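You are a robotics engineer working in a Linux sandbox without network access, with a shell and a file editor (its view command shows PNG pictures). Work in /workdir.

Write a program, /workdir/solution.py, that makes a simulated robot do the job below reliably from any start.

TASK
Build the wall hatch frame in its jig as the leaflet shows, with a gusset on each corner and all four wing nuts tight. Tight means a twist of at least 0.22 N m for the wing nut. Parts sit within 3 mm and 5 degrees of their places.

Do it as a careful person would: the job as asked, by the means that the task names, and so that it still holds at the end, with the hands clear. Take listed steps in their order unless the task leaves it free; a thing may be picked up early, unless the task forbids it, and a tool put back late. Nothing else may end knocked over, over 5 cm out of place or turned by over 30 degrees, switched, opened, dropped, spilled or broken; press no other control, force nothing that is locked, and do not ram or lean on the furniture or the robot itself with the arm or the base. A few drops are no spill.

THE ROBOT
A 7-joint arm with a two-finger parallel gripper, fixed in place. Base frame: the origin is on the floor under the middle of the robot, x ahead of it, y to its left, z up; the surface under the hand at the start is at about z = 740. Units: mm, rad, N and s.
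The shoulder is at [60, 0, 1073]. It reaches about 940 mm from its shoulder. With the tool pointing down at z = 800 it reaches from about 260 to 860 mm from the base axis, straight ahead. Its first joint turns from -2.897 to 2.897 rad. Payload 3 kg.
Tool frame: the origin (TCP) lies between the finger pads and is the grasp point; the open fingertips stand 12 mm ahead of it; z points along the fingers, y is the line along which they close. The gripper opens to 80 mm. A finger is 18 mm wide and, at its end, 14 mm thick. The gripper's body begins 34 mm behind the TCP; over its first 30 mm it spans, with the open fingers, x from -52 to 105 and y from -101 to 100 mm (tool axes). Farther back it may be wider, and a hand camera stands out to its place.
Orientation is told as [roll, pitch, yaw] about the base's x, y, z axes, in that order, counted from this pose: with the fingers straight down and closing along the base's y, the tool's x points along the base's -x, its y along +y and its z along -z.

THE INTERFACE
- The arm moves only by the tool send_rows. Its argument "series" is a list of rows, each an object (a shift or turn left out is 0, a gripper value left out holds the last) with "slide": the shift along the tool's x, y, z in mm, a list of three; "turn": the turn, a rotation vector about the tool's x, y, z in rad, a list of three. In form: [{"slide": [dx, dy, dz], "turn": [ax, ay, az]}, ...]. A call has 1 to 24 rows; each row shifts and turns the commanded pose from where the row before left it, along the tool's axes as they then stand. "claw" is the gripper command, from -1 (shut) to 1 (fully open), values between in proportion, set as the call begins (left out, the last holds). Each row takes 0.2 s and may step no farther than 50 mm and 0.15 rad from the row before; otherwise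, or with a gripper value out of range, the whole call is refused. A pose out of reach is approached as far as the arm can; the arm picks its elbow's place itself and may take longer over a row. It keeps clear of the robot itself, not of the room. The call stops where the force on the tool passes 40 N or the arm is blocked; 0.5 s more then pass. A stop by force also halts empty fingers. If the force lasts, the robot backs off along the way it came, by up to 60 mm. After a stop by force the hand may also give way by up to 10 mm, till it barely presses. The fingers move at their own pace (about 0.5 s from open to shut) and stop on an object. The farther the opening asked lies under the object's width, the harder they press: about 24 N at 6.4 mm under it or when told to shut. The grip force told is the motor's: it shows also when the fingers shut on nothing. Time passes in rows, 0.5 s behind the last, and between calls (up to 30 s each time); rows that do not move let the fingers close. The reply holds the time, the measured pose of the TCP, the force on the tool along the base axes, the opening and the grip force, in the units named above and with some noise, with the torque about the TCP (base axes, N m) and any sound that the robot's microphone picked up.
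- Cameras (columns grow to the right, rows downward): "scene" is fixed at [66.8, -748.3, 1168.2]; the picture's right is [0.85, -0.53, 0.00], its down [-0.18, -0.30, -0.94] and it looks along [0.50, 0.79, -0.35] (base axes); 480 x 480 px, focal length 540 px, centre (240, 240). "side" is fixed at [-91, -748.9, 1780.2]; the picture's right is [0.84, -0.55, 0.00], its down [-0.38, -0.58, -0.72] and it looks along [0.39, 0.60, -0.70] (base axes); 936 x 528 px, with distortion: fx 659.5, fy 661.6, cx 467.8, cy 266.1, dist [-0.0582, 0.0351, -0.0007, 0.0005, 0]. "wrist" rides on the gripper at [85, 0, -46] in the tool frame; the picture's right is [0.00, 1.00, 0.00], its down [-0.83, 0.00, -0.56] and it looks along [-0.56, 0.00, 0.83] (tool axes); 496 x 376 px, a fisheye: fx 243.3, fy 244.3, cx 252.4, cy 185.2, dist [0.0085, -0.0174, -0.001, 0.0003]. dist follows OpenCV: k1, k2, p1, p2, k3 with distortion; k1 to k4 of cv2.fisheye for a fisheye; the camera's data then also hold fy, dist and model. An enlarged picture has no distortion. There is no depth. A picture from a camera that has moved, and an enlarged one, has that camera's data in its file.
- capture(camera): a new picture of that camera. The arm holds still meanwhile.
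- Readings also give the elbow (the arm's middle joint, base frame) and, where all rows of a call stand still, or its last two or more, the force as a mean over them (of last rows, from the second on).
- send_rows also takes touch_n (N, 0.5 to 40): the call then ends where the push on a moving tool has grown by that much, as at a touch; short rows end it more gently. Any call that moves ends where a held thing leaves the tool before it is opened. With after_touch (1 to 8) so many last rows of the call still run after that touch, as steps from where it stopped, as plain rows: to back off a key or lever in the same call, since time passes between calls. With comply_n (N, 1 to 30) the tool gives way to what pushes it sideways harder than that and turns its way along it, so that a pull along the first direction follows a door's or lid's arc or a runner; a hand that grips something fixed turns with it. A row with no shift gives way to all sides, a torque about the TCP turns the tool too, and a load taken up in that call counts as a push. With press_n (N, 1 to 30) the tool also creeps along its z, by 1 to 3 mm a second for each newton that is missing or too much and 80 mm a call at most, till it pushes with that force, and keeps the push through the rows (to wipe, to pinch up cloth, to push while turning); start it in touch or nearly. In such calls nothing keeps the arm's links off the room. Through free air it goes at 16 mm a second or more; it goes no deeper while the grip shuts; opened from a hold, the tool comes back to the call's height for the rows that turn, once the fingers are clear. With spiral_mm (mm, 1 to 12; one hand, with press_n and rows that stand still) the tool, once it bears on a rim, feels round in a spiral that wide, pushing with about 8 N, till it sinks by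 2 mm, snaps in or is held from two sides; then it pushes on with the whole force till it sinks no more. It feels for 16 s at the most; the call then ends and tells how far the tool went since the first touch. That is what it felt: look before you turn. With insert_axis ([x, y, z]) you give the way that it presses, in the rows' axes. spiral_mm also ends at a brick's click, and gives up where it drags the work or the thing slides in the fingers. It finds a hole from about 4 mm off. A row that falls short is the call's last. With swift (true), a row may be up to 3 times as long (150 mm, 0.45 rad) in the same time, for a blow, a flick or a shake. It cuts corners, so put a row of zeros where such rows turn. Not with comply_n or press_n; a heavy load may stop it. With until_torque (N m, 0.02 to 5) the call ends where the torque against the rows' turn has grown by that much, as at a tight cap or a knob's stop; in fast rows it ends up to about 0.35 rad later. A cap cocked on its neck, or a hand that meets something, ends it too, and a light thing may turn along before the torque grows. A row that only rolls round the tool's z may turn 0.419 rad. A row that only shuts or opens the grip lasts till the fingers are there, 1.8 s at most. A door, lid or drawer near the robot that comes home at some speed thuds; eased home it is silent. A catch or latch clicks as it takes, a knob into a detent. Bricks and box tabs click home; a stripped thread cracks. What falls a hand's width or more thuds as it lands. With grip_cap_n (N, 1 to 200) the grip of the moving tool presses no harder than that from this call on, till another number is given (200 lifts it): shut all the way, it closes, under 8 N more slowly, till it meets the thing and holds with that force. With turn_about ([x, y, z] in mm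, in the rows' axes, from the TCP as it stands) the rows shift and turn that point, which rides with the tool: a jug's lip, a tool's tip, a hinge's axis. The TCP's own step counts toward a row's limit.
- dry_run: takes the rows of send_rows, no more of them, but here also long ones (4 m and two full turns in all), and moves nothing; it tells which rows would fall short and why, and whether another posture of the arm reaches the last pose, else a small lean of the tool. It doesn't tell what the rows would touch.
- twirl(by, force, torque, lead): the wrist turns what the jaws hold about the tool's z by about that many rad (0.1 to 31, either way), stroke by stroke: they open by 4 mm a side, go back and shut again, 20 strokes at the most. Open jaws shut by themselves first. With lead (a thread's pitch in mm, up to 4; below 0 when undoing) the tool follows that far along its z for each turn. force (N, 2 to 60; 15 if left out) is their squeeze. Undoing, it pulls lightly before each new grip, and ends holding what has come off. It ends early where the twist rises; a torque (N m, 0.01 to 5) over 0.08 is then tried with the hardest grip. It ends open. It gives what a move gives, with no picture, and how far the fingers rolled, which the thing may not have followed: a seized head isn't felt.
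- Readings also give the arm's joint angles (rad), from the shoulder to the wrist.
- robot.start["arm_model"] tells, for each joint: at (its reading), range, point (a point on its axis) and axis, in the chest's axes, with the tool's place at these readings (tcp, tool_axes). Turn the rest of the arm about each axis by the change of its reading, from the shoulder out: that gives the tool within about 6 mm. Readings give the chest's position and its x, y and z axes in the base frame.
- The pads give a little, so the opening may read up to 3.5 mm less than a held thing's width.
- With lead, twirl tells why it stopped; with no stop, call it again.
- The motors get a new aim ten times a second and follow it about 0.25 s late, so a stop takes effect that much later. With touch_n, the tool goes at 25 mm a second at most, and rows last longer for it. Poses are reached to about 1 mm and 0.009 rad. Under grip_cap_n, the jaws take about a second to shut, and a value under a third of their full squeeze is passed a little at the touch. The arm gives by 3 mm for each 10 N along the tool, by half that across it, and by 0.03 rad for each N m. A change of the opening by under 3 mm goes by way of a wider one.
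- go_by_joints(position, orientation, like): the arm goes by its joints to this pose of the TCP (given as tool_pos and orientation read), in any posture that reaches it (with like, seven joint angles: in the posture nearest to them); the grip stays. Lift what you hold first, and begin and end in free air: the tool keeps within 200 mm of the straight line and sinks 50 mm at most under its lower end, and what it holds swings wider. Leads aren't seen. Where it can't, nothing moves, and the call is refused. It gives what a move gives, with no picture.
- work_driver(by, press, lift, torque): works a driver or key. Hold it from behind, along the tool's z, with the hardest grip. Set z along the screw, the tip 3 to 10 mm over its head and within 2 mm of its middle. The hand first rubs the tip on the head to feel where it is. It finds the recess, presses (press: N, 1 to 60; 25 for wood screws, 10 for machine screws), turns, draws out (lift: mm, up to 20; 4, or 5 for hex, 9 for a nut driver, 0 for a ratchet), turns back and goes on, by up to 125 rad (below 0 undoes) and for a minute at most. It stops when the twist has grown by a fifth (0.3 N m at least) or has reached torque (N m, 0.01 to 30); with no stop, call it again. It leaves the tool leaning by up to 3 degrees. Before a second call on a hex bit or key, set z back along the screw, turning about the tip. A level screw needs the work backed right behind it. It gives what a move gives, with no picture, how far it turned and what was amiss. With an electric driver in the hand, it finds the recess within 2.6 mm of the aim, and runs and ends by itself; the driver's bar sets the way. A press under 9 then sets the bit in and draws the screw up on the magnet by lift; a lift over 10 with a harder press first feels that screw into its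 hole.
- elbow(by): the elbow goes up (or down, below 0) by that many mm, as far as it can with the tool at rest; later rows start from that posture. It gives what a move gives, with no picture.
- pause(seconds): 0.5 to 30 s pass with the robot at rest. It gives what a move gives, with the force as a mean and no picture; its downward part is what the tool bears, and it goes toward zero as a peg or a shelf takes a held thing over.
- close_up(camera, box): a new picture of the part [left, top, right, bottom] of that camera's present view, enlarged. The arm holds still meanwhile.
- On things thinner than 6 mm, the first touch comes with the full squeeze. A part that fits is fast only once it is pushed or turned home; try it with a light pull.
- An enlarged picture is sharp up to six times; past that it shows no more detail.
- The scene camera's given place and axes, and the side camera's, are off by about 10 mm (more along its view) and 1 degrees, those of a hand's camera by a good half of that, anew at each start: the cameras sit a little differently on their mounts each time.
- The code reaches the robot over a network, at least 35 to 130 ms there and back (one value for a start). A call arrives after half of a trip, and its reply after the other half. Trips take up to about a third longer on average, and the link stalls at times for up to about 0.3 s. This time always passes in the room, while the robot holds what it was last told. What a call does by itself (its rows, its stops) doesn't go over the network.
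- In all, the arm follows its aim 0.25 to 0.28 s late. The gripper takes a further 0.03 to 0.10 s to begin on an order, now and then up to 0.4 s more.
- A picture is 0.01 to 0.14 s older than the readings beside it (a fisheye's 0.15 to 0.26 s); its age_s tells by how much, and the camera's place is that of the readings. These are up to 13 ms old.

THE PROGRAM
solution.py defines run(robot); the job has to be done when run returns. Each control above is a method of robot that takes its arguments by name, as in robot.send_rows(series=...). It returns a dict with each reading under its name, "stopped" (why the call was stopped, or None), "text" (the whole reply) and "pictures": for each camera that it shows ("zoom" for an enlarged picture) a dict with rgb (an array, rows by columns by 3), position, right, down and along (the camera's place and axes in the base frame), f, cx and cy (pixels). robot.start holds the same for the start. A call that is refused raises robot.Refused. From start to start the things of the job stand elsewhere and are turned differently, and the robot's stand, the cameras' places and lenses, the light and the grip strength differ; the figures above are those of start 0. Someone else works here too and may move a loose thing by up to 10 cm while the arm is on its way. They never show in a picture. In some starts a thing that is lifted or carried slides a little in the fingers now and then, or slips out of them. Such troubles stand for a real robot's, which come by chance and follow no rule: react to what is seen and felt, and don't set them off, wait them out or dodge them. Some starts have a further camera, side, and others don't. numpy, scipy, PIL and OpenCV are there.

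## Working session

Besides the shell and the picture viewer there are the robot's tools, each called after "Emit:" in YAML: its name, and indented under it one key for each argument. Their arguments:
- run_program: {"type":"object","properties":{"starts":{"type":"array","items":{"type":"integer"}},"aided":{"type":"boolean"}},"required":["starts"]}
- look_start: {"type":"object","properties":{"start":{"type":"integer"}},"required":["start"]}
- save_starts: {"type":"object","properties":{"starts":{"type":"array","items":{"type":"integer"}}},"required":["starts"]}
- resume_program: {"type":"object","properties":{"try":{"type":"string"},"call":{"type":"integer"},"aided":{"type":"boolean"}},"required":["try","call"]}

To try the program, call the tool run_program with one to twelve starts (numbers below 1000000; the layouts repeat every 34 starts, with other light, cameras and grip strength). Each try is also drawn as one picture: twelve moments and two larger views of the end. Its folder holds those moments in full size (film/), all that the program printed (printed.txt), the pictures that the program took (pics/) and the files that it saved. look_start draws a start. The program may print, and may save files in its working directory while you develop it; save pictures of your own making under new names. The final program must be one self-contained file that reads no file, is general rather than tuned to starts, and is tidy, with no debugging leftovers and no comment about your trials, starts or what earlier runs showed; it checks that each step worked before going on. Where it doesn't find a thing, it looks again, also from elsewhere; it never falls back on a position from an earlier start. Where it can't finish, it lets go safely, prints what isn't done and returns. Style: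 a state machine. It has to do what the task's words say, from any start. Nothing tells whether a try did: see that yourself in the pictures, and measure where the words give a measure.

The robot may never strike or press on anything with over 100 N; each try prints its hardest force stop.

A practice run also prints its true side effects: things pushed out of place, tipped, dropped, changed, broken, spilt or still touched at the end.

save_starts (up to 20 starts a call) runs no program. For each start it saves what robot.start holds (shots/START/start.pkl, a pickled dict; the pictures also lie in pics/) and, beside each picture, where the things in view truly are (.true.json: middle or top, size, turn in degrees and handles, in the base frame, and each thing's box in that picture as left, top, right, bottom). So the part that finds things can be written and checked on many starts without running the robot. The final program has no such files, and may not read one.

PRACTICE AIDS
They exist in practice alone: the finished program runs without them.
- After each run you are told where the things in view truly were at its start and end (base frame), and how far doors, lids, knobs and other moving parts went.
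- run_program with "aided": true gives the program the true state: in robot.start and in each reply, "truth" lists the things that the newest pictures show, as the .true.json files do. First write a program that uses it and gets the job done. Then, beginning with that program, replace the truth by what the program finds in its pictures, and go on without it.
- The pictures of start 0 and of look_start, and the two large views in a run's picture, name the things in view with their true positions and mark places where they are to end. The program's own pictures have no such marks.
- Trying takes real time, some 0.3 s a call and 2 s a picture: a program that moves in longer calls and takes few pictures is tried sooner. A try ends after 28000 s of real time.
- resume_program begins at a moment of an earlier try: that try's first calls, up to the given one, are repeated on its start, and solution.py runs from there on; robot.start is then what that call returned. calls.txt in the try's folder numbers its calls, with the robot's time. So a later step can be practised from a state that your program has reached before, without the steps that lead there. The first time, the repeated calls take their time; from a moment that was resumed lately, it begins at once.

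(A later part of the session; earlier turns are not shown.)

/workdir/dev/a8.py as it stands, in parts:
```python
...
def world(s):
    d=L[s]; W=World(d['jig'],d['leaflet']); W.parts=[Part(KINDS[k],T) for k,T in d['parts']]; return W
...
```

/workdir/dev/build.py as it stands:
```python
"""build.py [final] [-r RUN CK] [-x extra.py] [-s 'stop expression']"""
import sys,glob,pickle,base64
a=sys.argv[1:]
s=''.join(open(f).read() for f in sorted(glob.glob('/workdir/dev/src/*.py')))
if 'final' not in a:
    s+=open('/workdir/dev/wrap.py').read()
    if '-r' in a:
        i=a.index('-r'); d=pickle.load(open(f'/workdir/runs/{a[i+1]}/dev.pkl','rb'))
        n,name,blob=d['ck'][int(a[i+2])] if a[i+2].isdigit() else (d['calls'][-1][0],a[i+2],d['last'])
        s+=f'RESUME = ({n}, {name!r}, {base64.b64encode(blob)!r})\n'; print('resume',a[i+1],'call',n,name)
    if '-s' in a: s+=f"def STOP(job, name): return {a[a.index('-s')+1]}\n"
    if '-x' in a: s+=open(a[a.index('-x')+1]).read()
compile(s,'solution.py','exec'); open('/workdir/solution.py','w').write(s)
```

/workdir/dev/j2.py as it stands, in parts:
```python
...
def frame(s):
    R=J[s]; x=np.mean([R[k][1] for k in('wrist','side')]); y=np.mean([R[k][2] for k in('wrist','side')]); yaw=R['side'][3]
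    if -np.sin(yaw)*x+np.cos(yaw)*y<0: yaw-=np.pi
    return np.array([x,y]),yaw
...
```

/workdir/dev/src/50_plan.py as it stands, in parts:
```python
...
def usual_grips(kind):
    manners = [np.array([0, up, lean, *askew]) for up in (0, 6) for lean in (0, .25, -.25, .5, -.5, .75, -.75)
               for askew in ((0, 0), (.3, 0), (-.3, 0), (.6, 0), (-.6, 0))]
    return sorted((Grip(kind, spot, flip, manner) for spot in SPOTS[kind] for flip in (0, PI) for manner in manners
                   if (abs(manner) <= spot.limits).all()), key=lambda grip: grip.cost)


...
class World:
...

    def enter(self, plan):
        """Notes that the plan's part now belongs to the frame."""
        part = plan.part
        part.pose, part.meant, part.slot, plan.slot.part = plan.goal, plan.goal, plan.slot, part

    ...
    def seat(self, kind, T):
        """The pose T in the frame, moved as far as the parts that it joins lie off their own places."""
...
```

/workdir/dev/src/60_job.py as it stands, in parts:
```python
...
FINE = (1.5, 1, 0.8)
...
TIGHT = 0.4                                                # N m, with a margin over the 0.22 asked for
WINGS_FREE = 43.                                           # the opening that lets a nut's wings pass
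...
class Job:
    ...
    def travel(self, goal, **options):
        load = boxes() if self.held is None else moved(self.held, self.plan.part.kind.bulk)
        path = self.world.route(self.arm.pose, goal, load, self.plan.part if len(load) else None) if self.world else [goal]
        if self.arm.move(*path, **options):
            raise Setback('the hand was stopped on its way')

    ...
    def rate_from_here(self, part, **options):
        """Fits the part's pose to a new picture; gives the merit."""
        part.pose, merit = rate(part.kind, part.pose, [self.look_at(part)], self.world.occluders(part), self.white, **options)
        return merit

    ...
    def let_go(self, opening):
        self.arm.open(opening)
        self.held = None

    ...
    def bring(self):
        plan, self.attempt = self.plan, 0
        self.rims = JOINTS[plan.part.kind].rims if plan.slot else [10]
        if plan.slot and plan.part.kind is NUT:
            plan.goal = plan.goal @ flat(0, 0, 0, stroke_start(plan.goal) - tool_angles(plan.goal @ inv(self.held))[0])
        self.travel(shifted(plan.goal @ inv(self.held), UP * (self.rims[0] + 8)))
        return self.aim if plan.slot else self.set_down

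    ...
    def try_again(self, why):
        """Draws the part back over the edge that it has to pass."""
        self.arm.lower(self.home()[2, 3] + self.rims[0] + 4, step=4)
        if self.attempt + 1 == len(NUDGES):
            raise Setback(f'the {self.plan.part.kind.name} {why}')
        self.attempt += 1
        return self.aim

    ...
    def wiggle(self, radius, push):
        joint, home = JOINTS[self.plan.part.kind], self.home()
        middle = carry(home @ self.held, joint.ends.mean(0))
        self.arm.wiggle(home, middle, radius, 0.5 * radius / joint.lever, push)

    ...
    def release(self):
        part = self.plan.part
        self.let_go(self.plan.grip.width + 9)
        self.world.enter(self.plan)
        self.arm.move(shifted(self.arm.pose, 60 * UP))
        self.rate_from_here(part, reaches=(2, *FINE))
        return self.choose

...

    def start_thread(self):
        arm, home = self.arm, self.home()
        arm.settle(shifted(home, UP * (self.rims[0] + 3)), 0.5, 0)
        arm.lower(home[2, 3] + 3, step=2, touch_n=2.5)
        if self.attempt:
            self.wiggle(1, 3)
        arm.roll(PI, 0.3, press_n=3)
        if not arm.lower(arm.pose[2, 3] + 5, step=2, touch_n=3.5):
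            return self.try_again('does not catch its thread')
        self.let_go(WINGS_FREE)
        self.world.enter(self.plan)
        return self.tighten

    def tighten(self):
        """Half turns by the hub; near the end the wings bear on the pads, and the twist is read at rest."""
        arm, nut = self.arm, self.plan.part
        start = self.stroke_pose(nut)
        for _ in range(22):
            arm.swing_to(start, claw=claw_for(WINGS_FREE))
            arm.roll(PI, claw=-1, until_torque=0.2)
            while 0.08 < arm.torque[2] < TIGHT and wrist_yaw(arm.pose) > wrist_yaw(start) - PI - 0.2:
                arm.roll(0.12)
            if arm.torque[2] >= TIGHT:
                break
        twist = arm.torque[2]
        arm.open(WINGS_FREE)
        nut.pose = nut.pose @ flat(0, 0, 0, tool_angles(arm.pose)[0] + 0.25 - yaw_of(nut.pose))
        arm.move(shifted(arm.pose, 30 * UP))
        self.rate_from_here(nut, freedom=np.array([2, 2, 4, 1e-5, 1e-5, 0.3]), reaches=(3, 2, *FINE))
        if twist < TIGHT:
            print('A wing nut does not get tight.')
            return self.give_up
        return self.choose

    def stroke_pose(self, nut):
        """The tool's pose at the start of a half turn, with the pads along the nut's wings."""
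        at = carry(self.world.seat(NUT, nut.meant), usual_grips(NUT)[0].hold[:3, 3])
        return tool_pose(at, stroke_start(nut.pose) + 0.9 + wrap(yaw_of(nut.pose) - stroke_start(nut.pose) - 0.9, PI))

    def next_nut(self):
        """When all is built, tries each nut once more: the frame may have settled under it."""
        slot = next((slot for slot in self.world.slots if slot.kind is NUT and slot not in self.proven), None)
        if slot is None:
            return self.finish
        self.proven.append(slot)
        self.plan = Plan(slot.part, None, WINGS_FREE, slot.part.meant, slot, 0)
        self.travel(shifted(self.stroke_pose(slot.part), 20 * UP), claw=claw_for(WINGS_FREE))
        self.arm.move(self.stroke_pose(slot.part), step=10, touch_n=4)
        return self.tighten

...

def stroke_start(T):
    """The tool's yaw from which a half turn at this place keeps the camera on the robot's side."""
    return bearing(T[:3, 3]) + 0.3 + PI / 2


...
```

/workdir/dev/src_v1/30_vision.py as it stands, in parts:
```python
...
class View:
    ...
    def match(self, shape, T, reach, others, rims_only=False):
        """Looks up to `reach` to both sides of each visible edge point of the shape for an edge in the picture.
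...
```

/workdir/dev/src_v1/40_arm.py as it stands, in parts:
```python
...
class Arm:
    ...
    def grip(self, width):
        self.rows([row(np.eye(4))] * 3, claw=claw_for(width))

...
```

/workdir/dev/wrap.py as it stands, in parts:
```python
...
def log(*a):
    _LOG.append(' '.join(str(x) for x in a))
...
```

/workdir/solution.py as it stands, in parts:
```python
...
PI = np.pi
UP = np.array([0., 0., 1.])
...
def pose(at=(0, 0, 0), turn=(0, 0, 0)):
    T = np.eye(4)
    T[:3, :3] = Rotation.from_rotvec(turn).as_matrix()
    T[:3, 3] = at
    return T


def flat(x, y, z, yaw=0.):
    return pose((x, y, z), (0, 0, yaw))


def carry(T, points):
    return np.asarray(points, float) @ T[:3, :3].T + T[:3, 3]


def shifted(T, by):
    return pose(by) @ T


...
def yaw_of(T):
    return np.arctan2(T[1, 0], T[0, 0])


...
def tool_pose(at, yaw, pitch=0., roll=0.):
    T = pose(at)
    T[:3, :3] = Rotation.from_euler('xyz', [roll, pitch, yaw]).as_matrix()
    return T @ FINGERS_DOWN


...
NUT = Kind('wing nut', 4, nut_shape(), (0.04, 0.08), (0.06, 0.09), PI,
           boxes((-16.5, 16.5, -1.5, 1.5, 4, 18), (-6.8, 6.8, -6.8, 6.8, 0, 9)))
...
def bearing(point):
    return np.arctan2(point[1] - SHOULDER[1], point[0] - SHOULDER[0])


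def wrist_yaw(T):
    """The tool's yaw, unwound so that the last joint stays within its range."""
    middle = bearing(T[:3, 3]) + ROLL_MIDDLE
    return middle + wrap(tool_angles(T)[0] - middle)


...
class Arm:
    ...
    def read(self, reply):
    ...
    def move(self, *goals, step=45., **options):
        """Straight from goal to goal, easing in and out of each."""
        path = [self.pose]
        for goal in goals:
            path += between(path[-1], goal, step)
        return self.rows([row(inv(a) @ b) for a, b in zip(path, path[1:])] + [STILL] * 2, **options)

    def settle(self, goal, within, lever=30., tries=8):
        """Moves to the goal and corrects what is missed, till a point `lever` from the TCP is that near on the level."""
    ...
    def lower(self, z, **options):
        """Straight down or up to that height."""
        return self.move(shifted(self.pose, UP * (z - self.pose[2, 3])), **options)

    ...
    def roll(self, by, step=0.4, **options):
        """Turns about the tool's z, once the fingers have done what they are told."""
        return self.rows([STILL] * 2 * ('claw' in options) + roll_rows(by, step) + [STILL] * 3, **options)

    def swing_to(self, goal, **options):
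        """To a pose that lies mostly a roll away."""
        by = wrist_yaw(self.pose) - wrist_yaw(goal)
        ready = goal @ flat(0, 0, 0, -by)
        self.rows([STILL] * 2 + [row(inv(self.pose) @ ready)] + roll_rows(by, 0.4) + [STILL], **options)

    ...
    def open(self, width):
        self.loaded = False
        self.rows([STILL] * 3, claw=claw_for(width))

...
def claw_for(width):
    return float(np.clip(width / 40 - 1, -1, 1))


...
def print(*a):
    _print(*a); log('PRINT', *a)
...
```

```bash
cd /workdir/dev; python3 - <<'E'
s=open('src/60_job.py').read()
a=s.index('    def start_thread'); b=s.index('    def next_nut')
s=s[:a]+'''    def start_thread(self):
        """Half a turn with a light push; then a light pull must meet the weight of the frame."""
        arm, home = self.arm, self.home()
        arm.settle(shifted(home, UP * (self.rims[0] + 3)), 0.5, 0)
        hanging = arm.force[2]
        arm.lower(home[2, 3] + 3, step=2, touch_n=2.5)
        if self.attempt:
            self.wiggle(1, 3)
        arm.roll(PI, 0.3, press_n=3)
        z = arm.pose[2, 3]
        arm.lower(z + 3.5, step=2)
        if arm.force[2] > hanging - 0.8 and z > home[2, 3] + self.rims[0] - 1:
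            return self.try_again('does not catch its thread')
        arm.lower(z, step=2)
        self.let_go(WINGS_FREE)
        self.world.add_to_frame(self.plan)
        return self.tighten

    def stroke_start(self, nut, wings):
        """The tool's pose at the start of a stroke, with the pads along wings that have that yaw."""
        at, least = carry(self.world.seat(NUT, nut.meant), usual_grips(NUT)[0].hold[:3, 3]), stroke_end(nut.meant) + 0.6
        return tool_pose(at, least + (wings - least) % PI)

    def tighten(self):
        """Half turns by the hub; near the end the wings bear on the pads, and the twist is read at rest."""
        arm, nut = self.arm, self.plan.part
        end = stroke_end(nut.meant)
        for _ in range(22):
            arm.swing_to(self.stroke_start(nut, wrist_yaw(arm.pose)), claw=claw_for(WINGS_FREE))
            arm.roll(wrist_yaw(arm.pose) - end, claw=-1, until_torque=0.2)
            while 0.08 < arm.torque[2] < TIGHT and wrist_yaw(arm.pose) > end - 0.3:
                arm.roll(0.12)
            if arm.torque[2] >= TIGHT:
                break
        twist = arm.torque[2]
        arm.open(WINGS_FREE)
        nut.pose = flat(*nut.pose[:3, 3], wrist_yaw(arm.pose) + 0.25)
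        arm.move(shifted(arm.pose, 30 * UP))
        self.rate_from_here(nut, freedom=np.array([2, 2, 4, 1e-5, 1e-5, 0.3]), reaches=(3, 2, *FINE))
        if twist < TIGHT:
            print('A wing nut does not get tight.')
            return self.give_up
        return self.choose

'''+s[b:]
s=s.replace('''        self.travel(shifted(self.stroke_pose(slot.part), 20 * UP), claw=claw_for(WINGS_FREE))
        self.arm.move(self.stroke_pose(slot.part), step=10, touch_n=4)''','''        start = self.stroke_start(slot.part, yaw_of(slot.part.pose))
        self.travel(shifted(start, 20 * UP), claw=claw_for(WINGS_FREE))
        self.arm.move(start, step=10, touch_n=4)''')
s=s.replace('''def stroke_start(T):
    """The tool's yaw from which a half turn at this place keeps the camera on the robot's side."""
    return bearing(T[:3, 3]) + 0.3 + PI / 2''','''def stroke_end(T):
    """The tool's yaw at the end of a half turn that keeps the camera on the robot's side of this place."""
    return bearing(T[:3, 3]) + 0.2 - PI / 2''')
s=s.replace("stroke_start(plan.goal) - tool_angles","stroke_end(plan.goal) + PI - tool_angles").replace("self.world.enter(self.plan)","self.world.add_to_frame(self.plan)")
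open('src/60_job.py','w').write(s)
s=open('src/50_plan.py').read()
s=s.replace('''    def enter(self, plan):
        """Notes that the plan's part now belongs to the frame."""
''','''    def add_to_frame(self, plan):
''')
open('src/50_plan.py','w').write(s)
E
cat > chk.py <<'E'
"""undefined globals in solution.py"""
import ast,builtins,sys
t=ast.parse(open('/workdir/solution.py').read()); st=set(dir(builtins))
for n in ast.walk(t):
    if isinstance(n,ast.Name) and isinstance(n.ctx,ast.Store): st.add(n.id)
    elif isinstance(n,(ast.FunctionDef,ast.ClassDef)): st.add(n.name)
    elif isinstance(n,ast.arg): st.add(n.arg)
    elif isinstance(n,ast.alias): st.add((n.asname or n.name).split('.')[0])
    elif isinstance(n,ast.ExceptHandler) and n.name: st.add(n.name)
print('undefined',{n.id for n in ast.walk(t) if isinstance(n,ast.Name) and n.id not in st})
at={n.attr for n in ast.walk(t) if isinstance(n,ast.Attribute) and isinstance(n.ctx,ast.Store)}|st
print('attrs',{n.attr for n in ast.walk(t) if isinstance(n,ast.Attribute) and n.attr not in at and ast.unparse(n.value).split('.')[-1] in('self','arm','world','plan','part','grip','nut','joint','slot')})
used={n.id for n in ast.walk(t) if isinstance(n,ast.Name) and isinstance(n.ctx,ast.Load)}|{n.attr for n in ast.walk(t) if isinstance(n,ast.Attribute) and isinstance(n.ctx,ast.Load)}
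print('unused',{n.name for n in ast.walk(t) if isinstance(n,(ast.FunctionDef,ast.ClassDef)) and n.name not in used and n.name[0]!='_'}|{x.id for n in t.body if isinstance(n,ast.Assign) for x in ast.walk(n) if isinstance(x,ast.Name) and x.id not in used})
E
python3 build.py; python3 chk.py
```

```text
undefined set()
attrs set()
unused {'persistent_load', '_PIC', 'ANY_WAY', 'persistent_id'}
```

Emit:
run_program:
  starts: [0,1,2,3,4,5,6,7]

```text
start 0: the program ran to its end; ended at 1279 s after 682 calls; force stops 0; side effects: none; picture: runs/022_start0/film.png
truly, at the start (base frame, mm): notched rail middle [544.0, 304.0, 768.0], turned -4.0 degrees; drilled end stud middle [595.0, 405.0, 759.0], turned 0.0 degrees; grooved inner stud middle [584.0, -96.0, 759.0], turned 168.0 degrees; notched rail middle [608.0, 358.0, 768.0], turned 179.0 degrees; drilled end stud middle [681.0, 512.0, 759.0], turned 48.0 degrees; grooved inner stud middle [597.0, -167.0, 759.0], turned -3.0 degrees; short blocking piece middle [428.0, -152.0, 753.0], turned -35.0 degrees; short blocking piece middle [554.0, -302.0, 753.0], turned 1.0 degrees; short blocking piece middle [725.0, -229.0, 753.0], turned 90.0 degrees; short blocking piece middle [512.0, -234.0, 753.0], turned 55.0 degrees; short blocking piece middle [652.0, -224.0, 753.0], turned -11.0 degrees; corner gusset middle [431.0, 239.0, 746.0], turned 83.0 degrees; corner gusset middle [375.0, 424.0, 746.0], turned -21.0 degrees; corner gusset middle [419.0, 90.0, 746.0], turned -98.0 degrees; corner gusset middle [384.0, -7.0, 746.0], turned -92.0 degrees; wing nut middle [513.0, 500.0, 749.0], turned 22.0 degrees
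truly, at the end (base frame, mm): notched rail middle [671.0, 95.0, 781.0], turned 90.0 degrees; drilled end stud middle [580.0, 226.0, 771.0], turned 180.0 degrees; grooved inner stud middle [580.0, 51.0, 771.0], turned 0.0 degrees; notched rail middle [489.0, 95.0, 781.0], turned -90.0 degrees; drilled end stud middle [579.0, -35.0, 771.0], turned 0.0 degrees; grooved inner stud middle [581.0, 138.0, 771.0], turned 180.0 degrees; short blocking piece middle [547.0, 181.0, 777.0], turned 90.0 degrees; short blocking piece middle [546.0, 8.0, 777.0], turned 89.0 degrees; short blocking piece middle [613.0, 8.0, 777.0], turned -91.0 degrees; short blocking piece middle [580.0, 95.0, 777.0], turned 89.0 degrees; short blocking piece middle [615.0, 182.0, 777.0], turned 90.0 degrees; corner gusset middle [655.0, -20.0, 796.0], turned 89.0 degrees; corner gusset middle [656.0, 211.0, 796.0], turned 180.0 degrees; corner gusset middle [505.0, -21.0, 796.0], turned -1.0 degrees; corner gusset middle [505.0, 211.0, 796.0], turned -91.0 degrees; wing nut middle [489.0, -35.0, 811.0], turned -179.0 degrees
bring: the part has slipped out of the fingers
calls 682 real 2126

start 1: the program ran to its end; ended at 1254 s after 639 calls; force stops 0; side effects: none; picture: runs/022_start1/film.png
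truly, at the start (base frame, mm): notched rail middle [230.0, 570.0, 768.0], turned 42.0 degrees; drilled end stud middle [182.0, 683.0, 759.0], turned 45.0 degrees; grooved inner stud middle [741.0, 434.0, 759.0], turned 53.0 degrees; notched rail middle [192.0, 604.0, 768.0], turned 49.0 degrees; drilled end stud middle [174.0, 760.0, 759.0], turned -142.0 degrees; grooved inner stud middle [554.0, 345.0, 759.0], turned 54.0 degrees; short blocking piece middle [500.0, 116.0, 753.0], turned -117.0 degrees; short blocking piece middle [335.0, 201.0, 753.0], turned 132.0 degrees; short blocking piece middle [614.0, 260.0, 753.0], turned -147.0 degrees; short blocking piece middle [445.0, 179.0, 753.0], turned -18.0 degrees; short blocking piece middle [682.0, 224.0, 753.0], turned -160.0 degrees; corner gusset middle [254.0, 357.0, 746.0], turned 33.0 degrees; corner gusset middle [69.0, 453.0, 746.0], turned -110.0 degrees; corner gusset middle [286.0, 280.0, 746.0], turned -41.0 degrees; corner gusset middle [158.0, 401.0, 746.0], turned 145.0 degrees; wing nut middle [16.0, 575.0, 749.0], turned 37.0 degrees
truly, at the end (base frame, mm): notched rail middle [443.0, 505.0, 781.0], turned 135.0 degrees; drilled end stud middle [286.0, 534.0, 771.0], turned -135.0 degrees; grooved inner stud middle [409.0, 411.0, 771.0], turned 45.0 degrees; notched rail middle [314.0, 378.0, 781.0], turned 135.0 degrees; drilled end stud middle [470.0, 349.0, 771.0], turned 45.0 degrees; grooved inner stud middle [348.0, 473.0, 771.0], turned -135.0 degrees; short blocking piece middle [341.0, 527.0, 777.0], turned -45.0 degrees; short blocking piece middle [293.0, 479.0, 777.0], turned 135.0 degrees; short blocking piece middle [379.0, 442.0, 777.0], turned -45.0 degrees; short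 blocking piece middle [463.0, 404.0, 777.0], turned -46.0 degrees; short blocking piece middle [415.0, 356.0, 777.0], turned -45.0 degrees; corner gusset middle [406.0, 308.0, 796.0], turned 45.0 degrees; corner gusset middle [350.0, 577.0, 796.0], turned -135.0 degrees; corner gusset middle [273.0, 463.0, 774.0], turned -45.0 degrees; corner gusset middle [514.0, 413.0, 796.0], turned 135.0 degrees; wing nut middle [222.0, 471.0, 811.0], turned 150.0 degrees
grasp: the fingers did not get the wing nut as meant
calls 639 real 2069

start 2: the program ran to its end; ended at 882 s after 477 calls; force stops 0; side effects: none; picture: runs/022_start2/film.png
truly, at the start (base frame, mm): notched rail middle [311.0, 608.0, 768.0], turned 47.0 degrees; drilled end stud middle [264.0, 714.0, 759.0], turned 43.0 degrees; grooved inner stud middle [590.0, 282.0, 759.0], turned 46.0 degrees; notched rail middle [275.0, 631.0, 768.0], turned 45.0 degrees; drilled end stud middle [244.0, 778.0, 759.0], turned 51.0 degrees; grooved inner stud middle [677.0, 306.0, 759.0], turned 45.0 degrees; short blocking piece middle [694.0, 176.0, 753.0], turned -123.0 degrees; short blocking piece middle [602.0, 125.0, 753.0], turned 10.0 degrees; short blocking piece middle [706.0, 420.0, 753.0], turned 47.0 degrees; short blocking piece middle [841.0, 402.0, 753.0], turned 59.0 degrees; short blocking piece middle [692.0, 263.0, 753.0], turned -136.0 degrees; corner gusset middle [256.0, 434.0, 746.0], turned -23.0 degrees; corner gusset middle [314.0, 364.0, 746.0], turned -51.0 degrees; corner gusset middle [370.0, 316.0, 746.0], turned -36.0 degrees; corner gusset middle [463.0, 263.0, 746.0], turned 35.0 degrees; wing nut middle [164.0, 619.0, 749.0], turned -112.0 degrees
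truly, at the end (base frame, mm): notched rail middle [420.0, 413.0, 780.0], turned 135.0 degrees; drilled end stud middle [392.0, 569.0, 771.0], turned -135.0 degrees; grooved inner stud middle [516.0, 447.0, 771.0], turned 45.0 degrees; notched rail middle [549.0, 541.0, 781.0], turned 135.0 degrees; drilled end stud middle [577.0, 385.0, 771.0], turned 45.0 degrees; grooved inner stud middle [454.0, 508.0, 771.0], turned -135.0 degrees; short blocking piece middle [570.0, 440.0, 777.0], turned 135.0 degrees; short blocking piece middle [485.0, 477.0, 777.0], turned 135.0 degrees; short blocking piece middle [399.0, 515.0, 777.0], turned -44.0 degrees; short blocking piece middle [522.0, 392.0, 777.0], turned -45.0 degrees; short blocking piece middle [447.0, 562.0, 777.0], turned -45.0 degrees; corner gusset middle [370.0, 496.0, 777.0], turned -45.0 degrees; corner gusset middle [505.0, 376.0, 776.0], turned -33.0 degrees; corner gusset middle [620.0, 449.0, 796.0], turned 135.0 degrees; corner gusset middle [456.0, 611.0, 796.0], turned -134.0 degrees; wing nut middle [641.0, 449.0, 811.0], turned -114.0 degrees
A wing nut does not get tight.
Not done: 2 x wing nut.
calls 477 real 1466

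start 3: the program ran to its end; ended at 1249 s after 652 calls; force stops 0; side effects: none; picture: runs/022_start3/film.png
truly, at the start (base frame, mm): notched rail middle [264.0, 528.0, 768.0], turned 38.0 degrees; drilled end stud middle [228.0, 643.0, 759.0], turned 46.0 degrees; grooved inner stud middle [610.0, 416.0, 759.0], turned -47.0 degrees; notched rail middle [199.0, 548.0, 768.0], turned 42.0 degrees; drilled end stud middle [217.0, 736.0, 759.0], turned 54.0 degrees; grooved inner stud middle [606.0, 235.0, 759.0], turned 45.0 degrees; short blocking piece middle [478.0, 90.0, 753.0], turned 51.0 degrees; short blocking piece middle [558.0, 88.0, 753.0], turned 36.0 degrees; short blocking piece middle [530.0, 258.0, 753.0], turned -158.0 degrees; short blocking piece middle [733.0, 199.0, 753.0], turned -144.0 degrees; short blocking piece middle [753.0, 375.0, 753.0], turned 154.0 degrees; corner gusset middle [133.0, 395.0, 746.0], turned -39.0 degrees; corner gusset middle [205.0, 353.0, 746.0], turned 95.0 degrees; corner gusset middle [290.0, 248.0, 746.0], turned 14.0 degrees; corner gusset middle [426.0, 182.0, 746.0], turned -11.0 degrees; wing nut middle [136.0, 628.0, 749.0], turned 117.0 degrees
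truly, at the end (base frame, mm): notched rail middle [478.0, 470.0, 781.0], turned 135.0 degrees; drilled end stud middle [322.0, 499.0, 771.0], turned -135.0 degrees; grooved inner stud middle [445.0, 376.0, 771.0], turned 45.0 degrees; notched rail middle [350.0, 343.0, 781.0], turned 135.0 degrees; drilled end stud middle [506.0, 314.0, 771.0], turned 45.0 degrees; grooved inner stud middle [383.0, 437.0, 771.0], turned -135.0 degrees; short blocking piece middle [376.0, 492.0, 777.0], turned 135.0 degrees; short blocking piece middle [414.0, 406.0, 777.0], turned 135.0 degrees; short blocking piece middle [329.0, 444.0, 780.0], turned 135.0 degrees; short blocking piece middle [451.0, 321.0, 777.0], turned -46.0 degrees; short blocking piece middle [499.0, 369.0, 777.0], turned 134.0 degrees; corner gusset middle [386.0, 540.0, 796.0], turned -135.0 degrees; corner gusset middle [548.0, 379.0, 796.0], turned 134.0 degrees; corner gusset middle [441.0, 272.0, 796.0], turned 46.0 degrees; corner gusset middle [311.0, 438.0, 763.0], turned -43.0 degrees; wing nut middle [570.0, 378.0, 811.0], turned 24.0 degrees
calls 652 real 2148

start 4: the program ran to its end; ended at 1366 s after 709 calls; force stops 0; side effects: none; picture: runs/022_start4/film.png
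truly, at the start (base frame, mm): notched rail middle [425.0, 543.0, 768.0], turned 47.0 degrees; drilled end stud middle [354.0, 653.0, 759.0], turned 45.0 degrees; grooved inner stud middle [662.0, 242.0, 759.0], turned 44.0 degrees; notched rail middle [377.0, 589.0, 768.0], turned 52.0 degrees; drilled end stud middle [332.0, 701.0, 759.0], turned 52.0 degrees; grooved inner stud middle [858.0, 303.0, 759.0], turned 63.0 degrees; short blocking piece middle [533.0, 195.0, 753.0], turned -124.0 degrees; short blocking piece middle [724.0, 201.0, 753.0], turned 54.0 degrees; short blocking piece middle [666.0, 112.0, 753.0], turned -169.0 degrees; short blocking piece middle [794.0, 141.0, 753.0], turned 68.0 degrees; short blocking piece middle [899.0, 195.0, 753.0], turned 29.0 degrees; corner gusset middle [402.0, 348.0, 746.0], turned -32.0 degrees; corner gusset middle [303.0, 368.0, 746.0], turned -170.0 degrees; corner gusset middle [466.0, 273.0, 746.0], turned -117.0 degrees; corner gusset middle [741.0, 70.0, 746.0], turned 145.0 degrees; wing nut middle [190.0, 521.0, 749.0], turned 175.0 degrees
truly, at the end (base frame, mm): notched rail middle [491.0, 342.0, 781.0], turned -45.0 degrees; drilled end stud middle [464.0, 499.0, 771.0], turned -135.0 degrees; grooved inner stud middle [586.0, 376.0, 771.0], turned 45.0 degrees; notched rail middle [619.0, 470.0, 781.0], turned -45.0 degrees; drilled end stud middle [647.0, 314.0, 771.0], turned 45.0 degrees; grooved inner stud middle [525.0, 437.0, 771.0], turned -135.0 degrees; short blocking piece middle [556.0, 406.0, 777.0], turned 135.0 degrees; short blocking piece middle [518.0, 492.0, 777.0], turned 135.0 degrees; short blocking piece middle [641.0, 368.0, 777.0], turned 134.0 degrees; short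 blocking piece middle [470.0, 444.0, 777.0], turned -45.0 degrees; short blocking piece middle [592.0, 320.0, 777.0], turned -46.0 degrees; corner gusset middle [420.0, 435.0, 796.0], turned -45.0 degrees; corner gusset middle [689.0, 378.0, 796.0], turned 134.0 degrees; corner gusset middle [583.0, 271.0, 796.0], turned 46.0 degrees; corner gusset middle [528.0, 541.0, 796.0], turned -134.0 degrees; wing nut middle [527.0, 563.0, 811.0], turned -164.0 degrees
grasp: the fingers did not get the block as meant
grasp: the fingers did not get the block as meant
grasp: the fingers did not get the gusset as meant
calls 709 real 2159

start 5: the program ran to its end; ended at 189 s after 95 calls; force stops 0; side effects: none; picture: runs/022_start5/film.png
truly, at the start (base frame, mm): notched rail middle [274.0, 622.0, 768.0], turned 47.0 degrees; drilled end stud middle [205.0, 707.0, 759.0], turned 45.0 degrees; grooved inner stud middle [513.0, 288.0, 759.0], turned 51.0 degrees; notched rail middle [247.0, 668.0, 768.0], turned 41.0 degrees; drilled end stud middle [176.0, 822.0, 759.0], turned 179.0 degrees; grooved inner stud middle [590.0, 281.0, 759.0], turned 38.0 degrees; short blocking piece middle [508.0, 140.0, 753.0], turned 71.0 degrees; short blocking piece middle [690.0, 284.0, 753.0], turned 39.0 degrees; short blocking piece middle [638.0, 419.0, 753.0], turned 131.0 degrees; short blocking piece middle [588.0, 119.0, 753.0], turned 58.0 degrees; short blocking piece middle [864.0, 337.0, 753.0], turned 149.0 degrees; corner gusset middle [212.0, 428.0, 746.0], turned -31.0 degrees; corner gusset middle [96.0, 508.0, 746.0], turned -126.0 degrees; corner gusset middle [291.0, 377.0, 746.0], turned 98.0 degrees; corner gusset middle [379.0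, 299.0, 746.0], turned -28.0 degrees; wing nut middle [52.0, 662.0, 749.0], turned -20.0 degrees
truly, at the end (base frame, mm): notched rail middle [274.0, 622.0, 768.0], turned 47.0 degrees; drilled end stud middle [205.0, 707.0, 759.0], turned 45.0 degrees; grooved inner stud middle [513.0, 288.0, 759.0], turned 51.0 degrees; notched rail middle [480.0, 539.0, 785.0], turned 135.0 degrees; drilled end stud middle [176.0, 822.0, 759.0], turned 179.0 degrees; grooved inner stud middle [590.0, 281.0, 759.0], turned 38.0 degrees; short blocking piece middle [508.0, 140.0, 753.0], turned 71.0 degrees; short blocking piece middle [690.0, 284.0, 753.0], turned 39.0 degrees; short blocking piece middle [638.0, 419.0, 753.0], turned 131.0 degrees; short blocking piece middle [588.0, 119.0, 753.0], turned 58.0 degrees; short blocking piece middle [864.0, 337.0, 753.0], turned 149.0 degrees; corner gusset middle [212.0, 428.0, 746.0], turned -31.0 degrees; corner gusset middle [96.0, 508.0, 746.0], turned -126.0 degrees; corner gusset middle [291.0, 377.0, 746.0], turned 98.0 degrees; corner gusset middle [379.0, 299.0, 746.0], turned -28.0 degrees; wing nut middle [52.0, 662.0, 749.0], turned -20.0 degrees
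press: the rail does not go home
Not done: 2 x rail.
Not done: 2 x end stud.
Not done: 2 x inner stud.
Not done: 5 x block.
Not done: 4 x gusset.
Not done: 4 x wing nut.
calls 95 real 291

start 6: the program ran to its end; ended at 360 s after 220 calls; force stops 0; side effects: none; picture: runs/022_start6/film.png
truly, at the start (base frame, mm): notched rail middle [585.0, 153.0, 768.0], turned 6.0 degrees; drilled end stud middle [685.0, 255.0, 759.0], turned -6.0 degrees; grooved inner stud middle [570.0, -247.0, 759.0], turned 11.0 degrees; notched rail middle [555.0, 202.0, 768.0], turned 0.0 degrees; drilled end stud middle [562.0, 326.0, 759.0], turned 5.0 degrees; grooved inner stud middle [549.0, -303.0, 759.0], turned 0.0 degrees; short blocking piece middle [525.0, -347.0, 753.0], turned 1.0 degrees; short blocking piece middle [449.0, -106.0, 753.0], turned -89.0 degrees; short blocking piece middle [764.0, -364.0, 753.0], turned -111.0 degrees; short blocking piece middle [544.0, -427.0, 753.0], turned -48.0 degrees; short blocking piece middle [626.0, -384.0, 753.0], turned 90.0 degrees; corner gusset middle [421.0, 74.0, 746.0], turned 153.0 degrees; corner gusset middle [424.0, -2.0, 746.0], turned -93.0 degrees; corner gusset middle [385.0, -77.0, 746.0], turned -83.0 degrees; corner gusset middle [380.0, -212.0, 746.0], turned 118.0 degrees; wing nut middle [404.0, 247.0, 749.0], turned -119.0 degrees
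truly, at the end (base frame, mm): notched rail middle [489.0, -55.0, 780.0], turned -90.0 degrees; drilled end stud middle [580.0, 76.0, 771.0], turned 180.0 degrees; grooved inner stud middle [579.0, -99.0, 771.0], turned 0.0 degrees; notched rail middle [671.0, -55.0, 780.0], turned -90.0 degrees; drilled end stud middle [580.0, -186.0, 771.0], turned 0.0 degrees; grooved inner stud middle [533.0, -319.0, 759.0], turned -3.0 degrees; short blocking piece middle [525.0, -349.0, 753.0], turned -1.0 degrees; short blocking piece middle [409.0, -355.0, 753.0], turned -90.0 degrees; short blocking piece middle [764.0, -364.0, 753.0], turned -111.0 degrees; short blocking piece middle [544.0, -427.0, 753.0], turned -48.0 degrees; short blocking piece middle [626.0, -384.0, 753.0], turned 90.0 degrees; corner gusset middle [421.0, 74.0, 746.0], turned 153.0 degrees; corner gusset middle [424.0, -2.0, 746.0], turned -93.0 degrees; corner gusset middle [385.0, -77.0, 746.0], turned -83.0 degrees; corner gusset middle [380.0, -212.0, 746.0], turned 118.0 degrees; wing nut middle [404.0, 247.0, 749.0], turned -119.0 degrees
bring: the part has slipped out of the fingers
A inner stud is nowhere to be found.
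Not done: 1 x inner stud.
Not done: 5 x block.
Not done: 4 x gusset.
Not done: 4 x wing nut.
calls 220 real 518

start 7: the program ran to its end; ended at 1224 s after 633 calls; force stops 0; side effects: none; picture: runs/022_start7/film.png
truly, at the start (base frame, mm): notched rail middle [290.0, 574.0, 768.0], turned 45.0 degrees; drilled end stud middle [205.0, 636.0, 759.0], turned 45.0 degrees; grooved inner stud middle [577.0, 316.0, 759.0], turned 48.0 degrees; notched rail middle [247.0, 603.0, 768.0], turned 40.0 degrees; drilled end stud middle [151.0, 644.0, 759.0], turned 40.0 degrees; grooved inner stud middle [586.0, 211.0, 759.0], turned -141.0 degrees; short blocking piece middle [725.0, 208.0, 753.0], turned 10.0 degrees; short blocking piece middle [579.0, 91.0, 753.0], turned 61.0 degrees; short blocking piece middle [823.0, 298.0, 753.0], turned -85.0 degrees; short blocking piece middle [497.0, 15.0, 753.0], turned 123.0 degrees; short blocking piece middle [642.0, 143.0, 753.0], turned -27.0 degrees; corner gusset middle [31.0, 527.0, 746.0], turned 97.0 degrees; corner gusset middle [163.0, 414.0, 746.0], turned 44.0 degrees; corner gusset middle [270.0, 309.0, 746.0], turned 47.0 degrees; corner gusset middle [341.0, 233.0, 746.0], turned 164.0 degrees; wing nut middle [198.0, 287.0, 749.0], turned 124.0 degrees
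truly, at the end (base frame, mm): notched rail middle [350.0, 343.0, 781.0], turned 135.0 degrees; drilled end stud middle [506.0, 314.0, 771.0], turned 45.0 degrees; grooved inner stud middle [445.0, 376.0, 771.0], turned 45.0 degrees; notched rail middle [478.0, 471.0, 781.0], turned 135.0 degrees; drilled end stud middle [321.0, 499.0, 771.0], turned -135.0 degrees; grooved inner stud middle [383.0, 438.0, 771.0], turned -135.0 degrees; short blocking piece middle [329.0, 444.0, 777.0], turned 135.0 degrees; short blocking piece middle [414.0, 407.0, 777.0], turned 135.0 degrees; short blocking piece middle [451.0, 321.0, 777.0], turned 135.0 degrees; short blocking piece middle [499.0, 369.0, 777.0], turned -45.0 degrees; short blocking piece middle [377.0, 492.0, 777.0], turned 135.0 degrees; corner gusset middle [386.0, 541.0, 796.0], turned -135.0 degrees; corner gusset middle [547.0, 378.0, 796.0], turned 135.0 degrees; corner gusset middle [441.0, 272.0, 796.0], turned 46.0 degrees; corner gusset middle [310.0, 433.0, 796.0], turned -32.0 degrees; wing nut middle [258.0, 435.0, 811.0], turned -60.0 degrees
calls 633 real 2109
```

```bash
cd /workdir/dev; cat > sm.py <<'E'
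"""sm.py RUNPREFIX [all]: a line a part (only odd ones unless all)"""
import sys,re,glob
for d in sorted(glob.glob(f'/workdir/runs/{sys.argv[1]}*')):
    L=open(d+'/log.txt').read().split('\n'); print(d.split('/')[-1]); out=[]; st=''
    for l in L:
        m=re.match(r'(\d+): (\w+) @(\d+) ?(.*)',l)
        if m:
            st=m[2]
            if st=='approach':
                g=re.match(r'(.*?) \[(\S+) (\S+) .*?-> \[(\S+) (\S+) .*\] (\w+) grip.* (w\S+) .*cost (\S+)',m[4])
                out.append([f' {m[1]}@{m[3]} {g[1][:5]} ({float(g[2]):.0f},{float(g[3]):.0f})>({float(g[4]):.0f},{float(g[5]):.0f}) c{g[8]}{" "+g[7] if g[6]=="PARK" else ""} ',''])
            elif st not in ('choose','survey','find_jig'): out[-1][1]+=dict(grasp='g',bring='b',aim='a',enter='e',press='p',release='r',set_down='S',start_thread='n',tighten='t',next_nut='',finish='').get(st,f' {st}{m[1]} ')
            continue
        if not out: continue
        if l.startswith('PRINT') or 'REFUSED' in l: out[-1][1]+=' !'+l[6:50]+' '
        if re.match(r'  \d+  press_n',l) and st!='start_thread': out[-1][1]+='~'
        if 'sound' in l or 'thud' in l or 'crack' in l: out[-1][1]+='<snd>'
        m=re.match(r'   (fit .*?) view (\d+) share (\S+) moved \[(.*?)\] \[(.*?)\]',l); h=re.match(r'   hand (\S+) moved \[(.*?)\] \[(.*?)\] view (\d+)',l)
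        if h: m=[0,'fit hand',h[4],h[1],h[2],h[3]]
        if m and (h or st!='aim'):
            v=[float(x) for x in m[4].split()]; w=[float(x) for x in m[5].split()]; big=max(map(abs,v))
            if float(m[3])<.65 or big>(1.2 if h else 2) or (max(map(abs,w))>.04 and 'wing' not in m[1]): out[-1][1]+=f'[{m[1][4:8]} v{m[2]} {m[3]} {v[0]:.1f},{v[1]:.1f},{v[2]:.1f}'+(f' r{max(w,key=abs):.2f}' if max(map(abs,w))>.02 else '')+']'
    for a,b in out:
        if len(sys.argv)>2 or not re.fullmatch(r'gb(S|a(e~?)+pr|ant+)',b): print(a+b)
E
python3 sm.py 022
```

```text
022_start0
 11@50 rail (-263,28)>(0,-90) c2.0 gb !bring: the part has slipped out of the finge  recover14  search15 
 34@120 end s (-417,100)>(130,0) c6.8 gbaee~p~r
 69@222 block (319,72)>(-87,34) c1.7 g[hand v230 0.85 0.1,-0.0,-2.2 r-0.05]bae~p~~r
 135@391 wing  (373,-191)>(-130,90) c3.1 gbant[wing v447 0.62 -0.5,-0.4,-0.5 r0.08]
 142@447 wing  (-167,-221)>(130,90) c4.0 gbant[wing v500 0.59 -0.7,-0.6,-1.4 r0.07]
 154@514 wing  (210,-80)>(-130,-90) c2.5 gbanant
 163@579 wing  (-404,-67)>(-330,-80) c3.5 w33 gbS[wing v593 0.64 0.2,-2.4,0.0]
 168@593 wing  (-330,-82)>(130,-90) c2.5 gbant[wing v646 0.64 -0.5,-0.6,-0.8 r0.06]t[wing v654 0.62 -0.3,-0.1,0.0 r0.07]t[wing v664 0.60 -0.2,0.2,0.2 r-0.02]t[wing v672 0.60 -0.0,0.2,0.4]t
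022_start1
 3@28 wing  (124,-131)>(210,-80) c4.0 w33 gbS[hand v37 0.60 1.2,0.0,0.0]
 84@229 block (140,-201)>(-87,-34) c3.8 g[hand v238 0.82 -1.2,0.0,1.0]bae~pr
 92@249 block (369,60)>(87,-34) c6.2 g[hand v257 0.97 -1.3,0.0,-0.1 r-0.02]baepr
 100@267 gusse (-226,-211)>(-115,75) c2.0 g[hand v275 0.94 -1.2,0.0,-0.0]bae~pr
 135@342 wing  (210,-79)>(-130,90) c2.5 gbant[wing v401 0.63 -0.3,0.0,-0.3 r0.11]
 142@401 wing  (372,-162)>(130,90) c2.5 [wing v403 0.64 0.2,0.8,-0.0 r-0.04]g[hand v409 0.47 1.5,0.0,0.0] !grasp: the fingers did not get the wing nut   recover144  search145 
 147@426 wing  (372,-161)>(130,90) c2.5 gbant[wing v481 0.56 -0.6,-0.4,-1.2 r0.04]
 154@481 wing  (-350,-162)>(-130,-90) c4.6 gbant[wing v533 0.55 -0.4,-0.2,-1.1]
 161@533 wing  (-388,-131)>(-330,-140) c3.5 w33 gbS[hand v542 0.76 1.4,0.0,0.0][wing v547 0.68 0.0,2.1,0.0]
 166@547 wing  (-330,-138)>(130,-90) c2.5 gbant[wing v603 0.56 -0.4,0.5,-1.4 r0.03]tt[wing v621 0.57 -0.2,0.1,0.2]t[wing v629 0.56 0.1,0.6,0.3 r0.02]t[wing v637 0.63 -0.3,0.0,-0.1 r0.12]
022_start2
 87@236 block (305,199)>(300,100) c6.6 w19 gbS[hand v245 0.52 1.5,0.0,5.9 r-0.04]
 134@347 wing  (302,-95)>(-130,90) c2.5 gbant[wing v410 0.58 -0.3,-0.2,-0.2 r-0.03]
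 141@410 wing  (-327,-126)>(130,90) c2.5 gbant !A wing nut does not get tight.  give_up147  !Not done: 2 x wing nut. 
022_start3
 92@248 block (372,79)>(330,100) c6.5 w77 gbS[hand v258 0.93 4.3,0.0,-2.0 r0.39][bloc v263 0.84 -1.3,-10.3,-0.0]
 140@361 wing  (327,12)>(-130,90) c2.5 gbant[wing v416 0.56 -0.5,-0.7,-1.1 r0.03]
 154@498 wing  (329,-199)>(-130,-90) c2.7 gbant[wing v547 0.56 -0.5,0.1,-1.5]
 166@561 wing  (-331,-110)>(130,-90) c2.5 gbantt[wing v626 0.60 -0.1,-0.1,0.4 r0.08]t[wing v634 0.55 -0.1,-0.4,0.3 r0.04]t[wing v642 0.56 -0.2,-0.7,0.6]t
022_start4
 11@47 rail (-188,4)>(-0,-90) c1.0 gbae~p~r
 63@179 block (264,-26)>(-87,34) c1.0 g[hand v187 0.84 -1.2,-0.0,1.1]bae~pr
 79@214 block (356,-19)>(-87,-34) c6.2 g[hand v222 0.66 0.5,0.0,1.2 r-0.16]ba[hand v225 0.75 2.2,0.0,-2.1 r0.05]e~~~~a[hand v234 0.85 -3.7,-0.0,-2.0 r0.13]e~pr
 89@246 block (392,93)>(330,40) c8.6 w19 g !grasp: the fingers did not get the block as   recover91  search92 
 94@271 block (401,98)>(330,40) c7.3 w19 g !grasp: the fingers did not get the block as   recover96  search97 
 99@295 block (396,102)>(330,40) c6.7 w19 gbS[hand v304 0.89 -14.6,-0.0,5.6 r-0.32][bloc v309 0.84 3.9,-2.2,-0.0]
 130@369 gusse (-151,-207)>(115,75) c2.2 gba[hand v379 0.83 0.2,-0.0,0.7 r-0.05]eepr
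 139@387 gusse (31,-158)>(115,-75) c5.5 g[hand v395 0.28 -0.6,0.0,0.0] !grasp: the fingers did not get the gusset as  recover141  search142 
 153@432 wing  (-339,-178)>(-130,90) c2.5 gbant[wing v498 0.60 -0.4,-0.1,-1.9 r0.06]
 160@498 wing  (322,-207)>(130,90) c2.5 [wing v500 0.84 -2.1,-1.0,-0.0]gbant[wing v563 0.53 -0.5,-0.7,-1.1]
 167@563 wing  (-346,-126)>(-130,-90) c2.5 gbant[wing v622 0.60 -0.6,-0.1,-1.0 r0.03]
 174@622 wing  (231,-206)>(130,-90) c2.5 gbant[wing v672 0.57 -0.7,-0.1,-1.6 r0.04]t[wing v682 0.59 -0.1,-0.3,-0.2 r0.06]t[wing v691 0.64 -0.3,-0.3,-0.5 r0.07]t[wing v699 0.59 -0.2,0.4,-0.1 r0.04]t[wing v707 0.54 -0.4,-0.3,0.0 r0.10]
022_start5
 3@28 rail (-252,17)>(-0,90) c2.0 g[hand v36 0.58 -2.0,-0.0,1.6 r-0.03]bae~p~~aep~~ae~p~~ae~p~~aep~~aep~~ !press: the rail does not go home  recover24  give_up25  !Not done: 2 x rail.  !Not done: 2 x end stud.  !Not done: 2 x inner stud.  !Not done: 5 x block.  !Not done: 4 x gusset.  !Not done: 4 x wing nut. 
022_start6
 51@161 inner (248,-31)>(-44,0) c3.0 gb !bring: the part has slipped out of the finge  recover54  search55  search56  search57  !A inner stud is nowhere to be found.  give_up58  !Not done: 1 x inner stud.  !Not done: 5 x block.  !Not done: 4 x gusset.  !Not done: 4 x wing nut. 
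022_start7
 37@114 inner (260,-16)>(-44,-0) c1.9 gbaee~~pr
 122@315 gusse (72,-174)>(-115,-75) c6.4 g[hand v323 0.69 7.2,0.0,-4.7 r0.07]bae~e~pr
 131@341 wing  (-266,-153)>(-130,90) c2.5 gbant[wing v399 0.54 -0.5,-0.5,-0.7 r-0.02]
 138@399 wing  (156,-162)>(130,90) c6.3 g[hand v408 0.51 0.3,0.0,0.0]ba[hand v410 0.49 -0.2,-0.0,-0.0]nt[wing v461 0.56 -0.3,-0.1,-1.1 r0.09]
 150@476 wing  (-210,-169)>(-130,-90) c2.8 gbant[wing v528 0.61 -0.0,0.1,-0.4 r0.08]
 157@528 wing  (468,-34)>(330,-20) c13.6 w3 gbS[hand v537 0.00 -0.0,-0.0,0.0][wing v542 0.88 5.0,-0.7,0.0]
 162@542 wing  (334,-17)>(130,-90) c2.5 gbant[wing v599 0.61 -0.5,-0.2,-1.0 r0.07]t[wing v607 0.47 -0.1,-0.4,0.2]t[wing v615 0.58 -0.1,-0.1,-0.1 r0.10]t[wing v623 0.58 0.1,-0.1,0.0 r0.06]t
```

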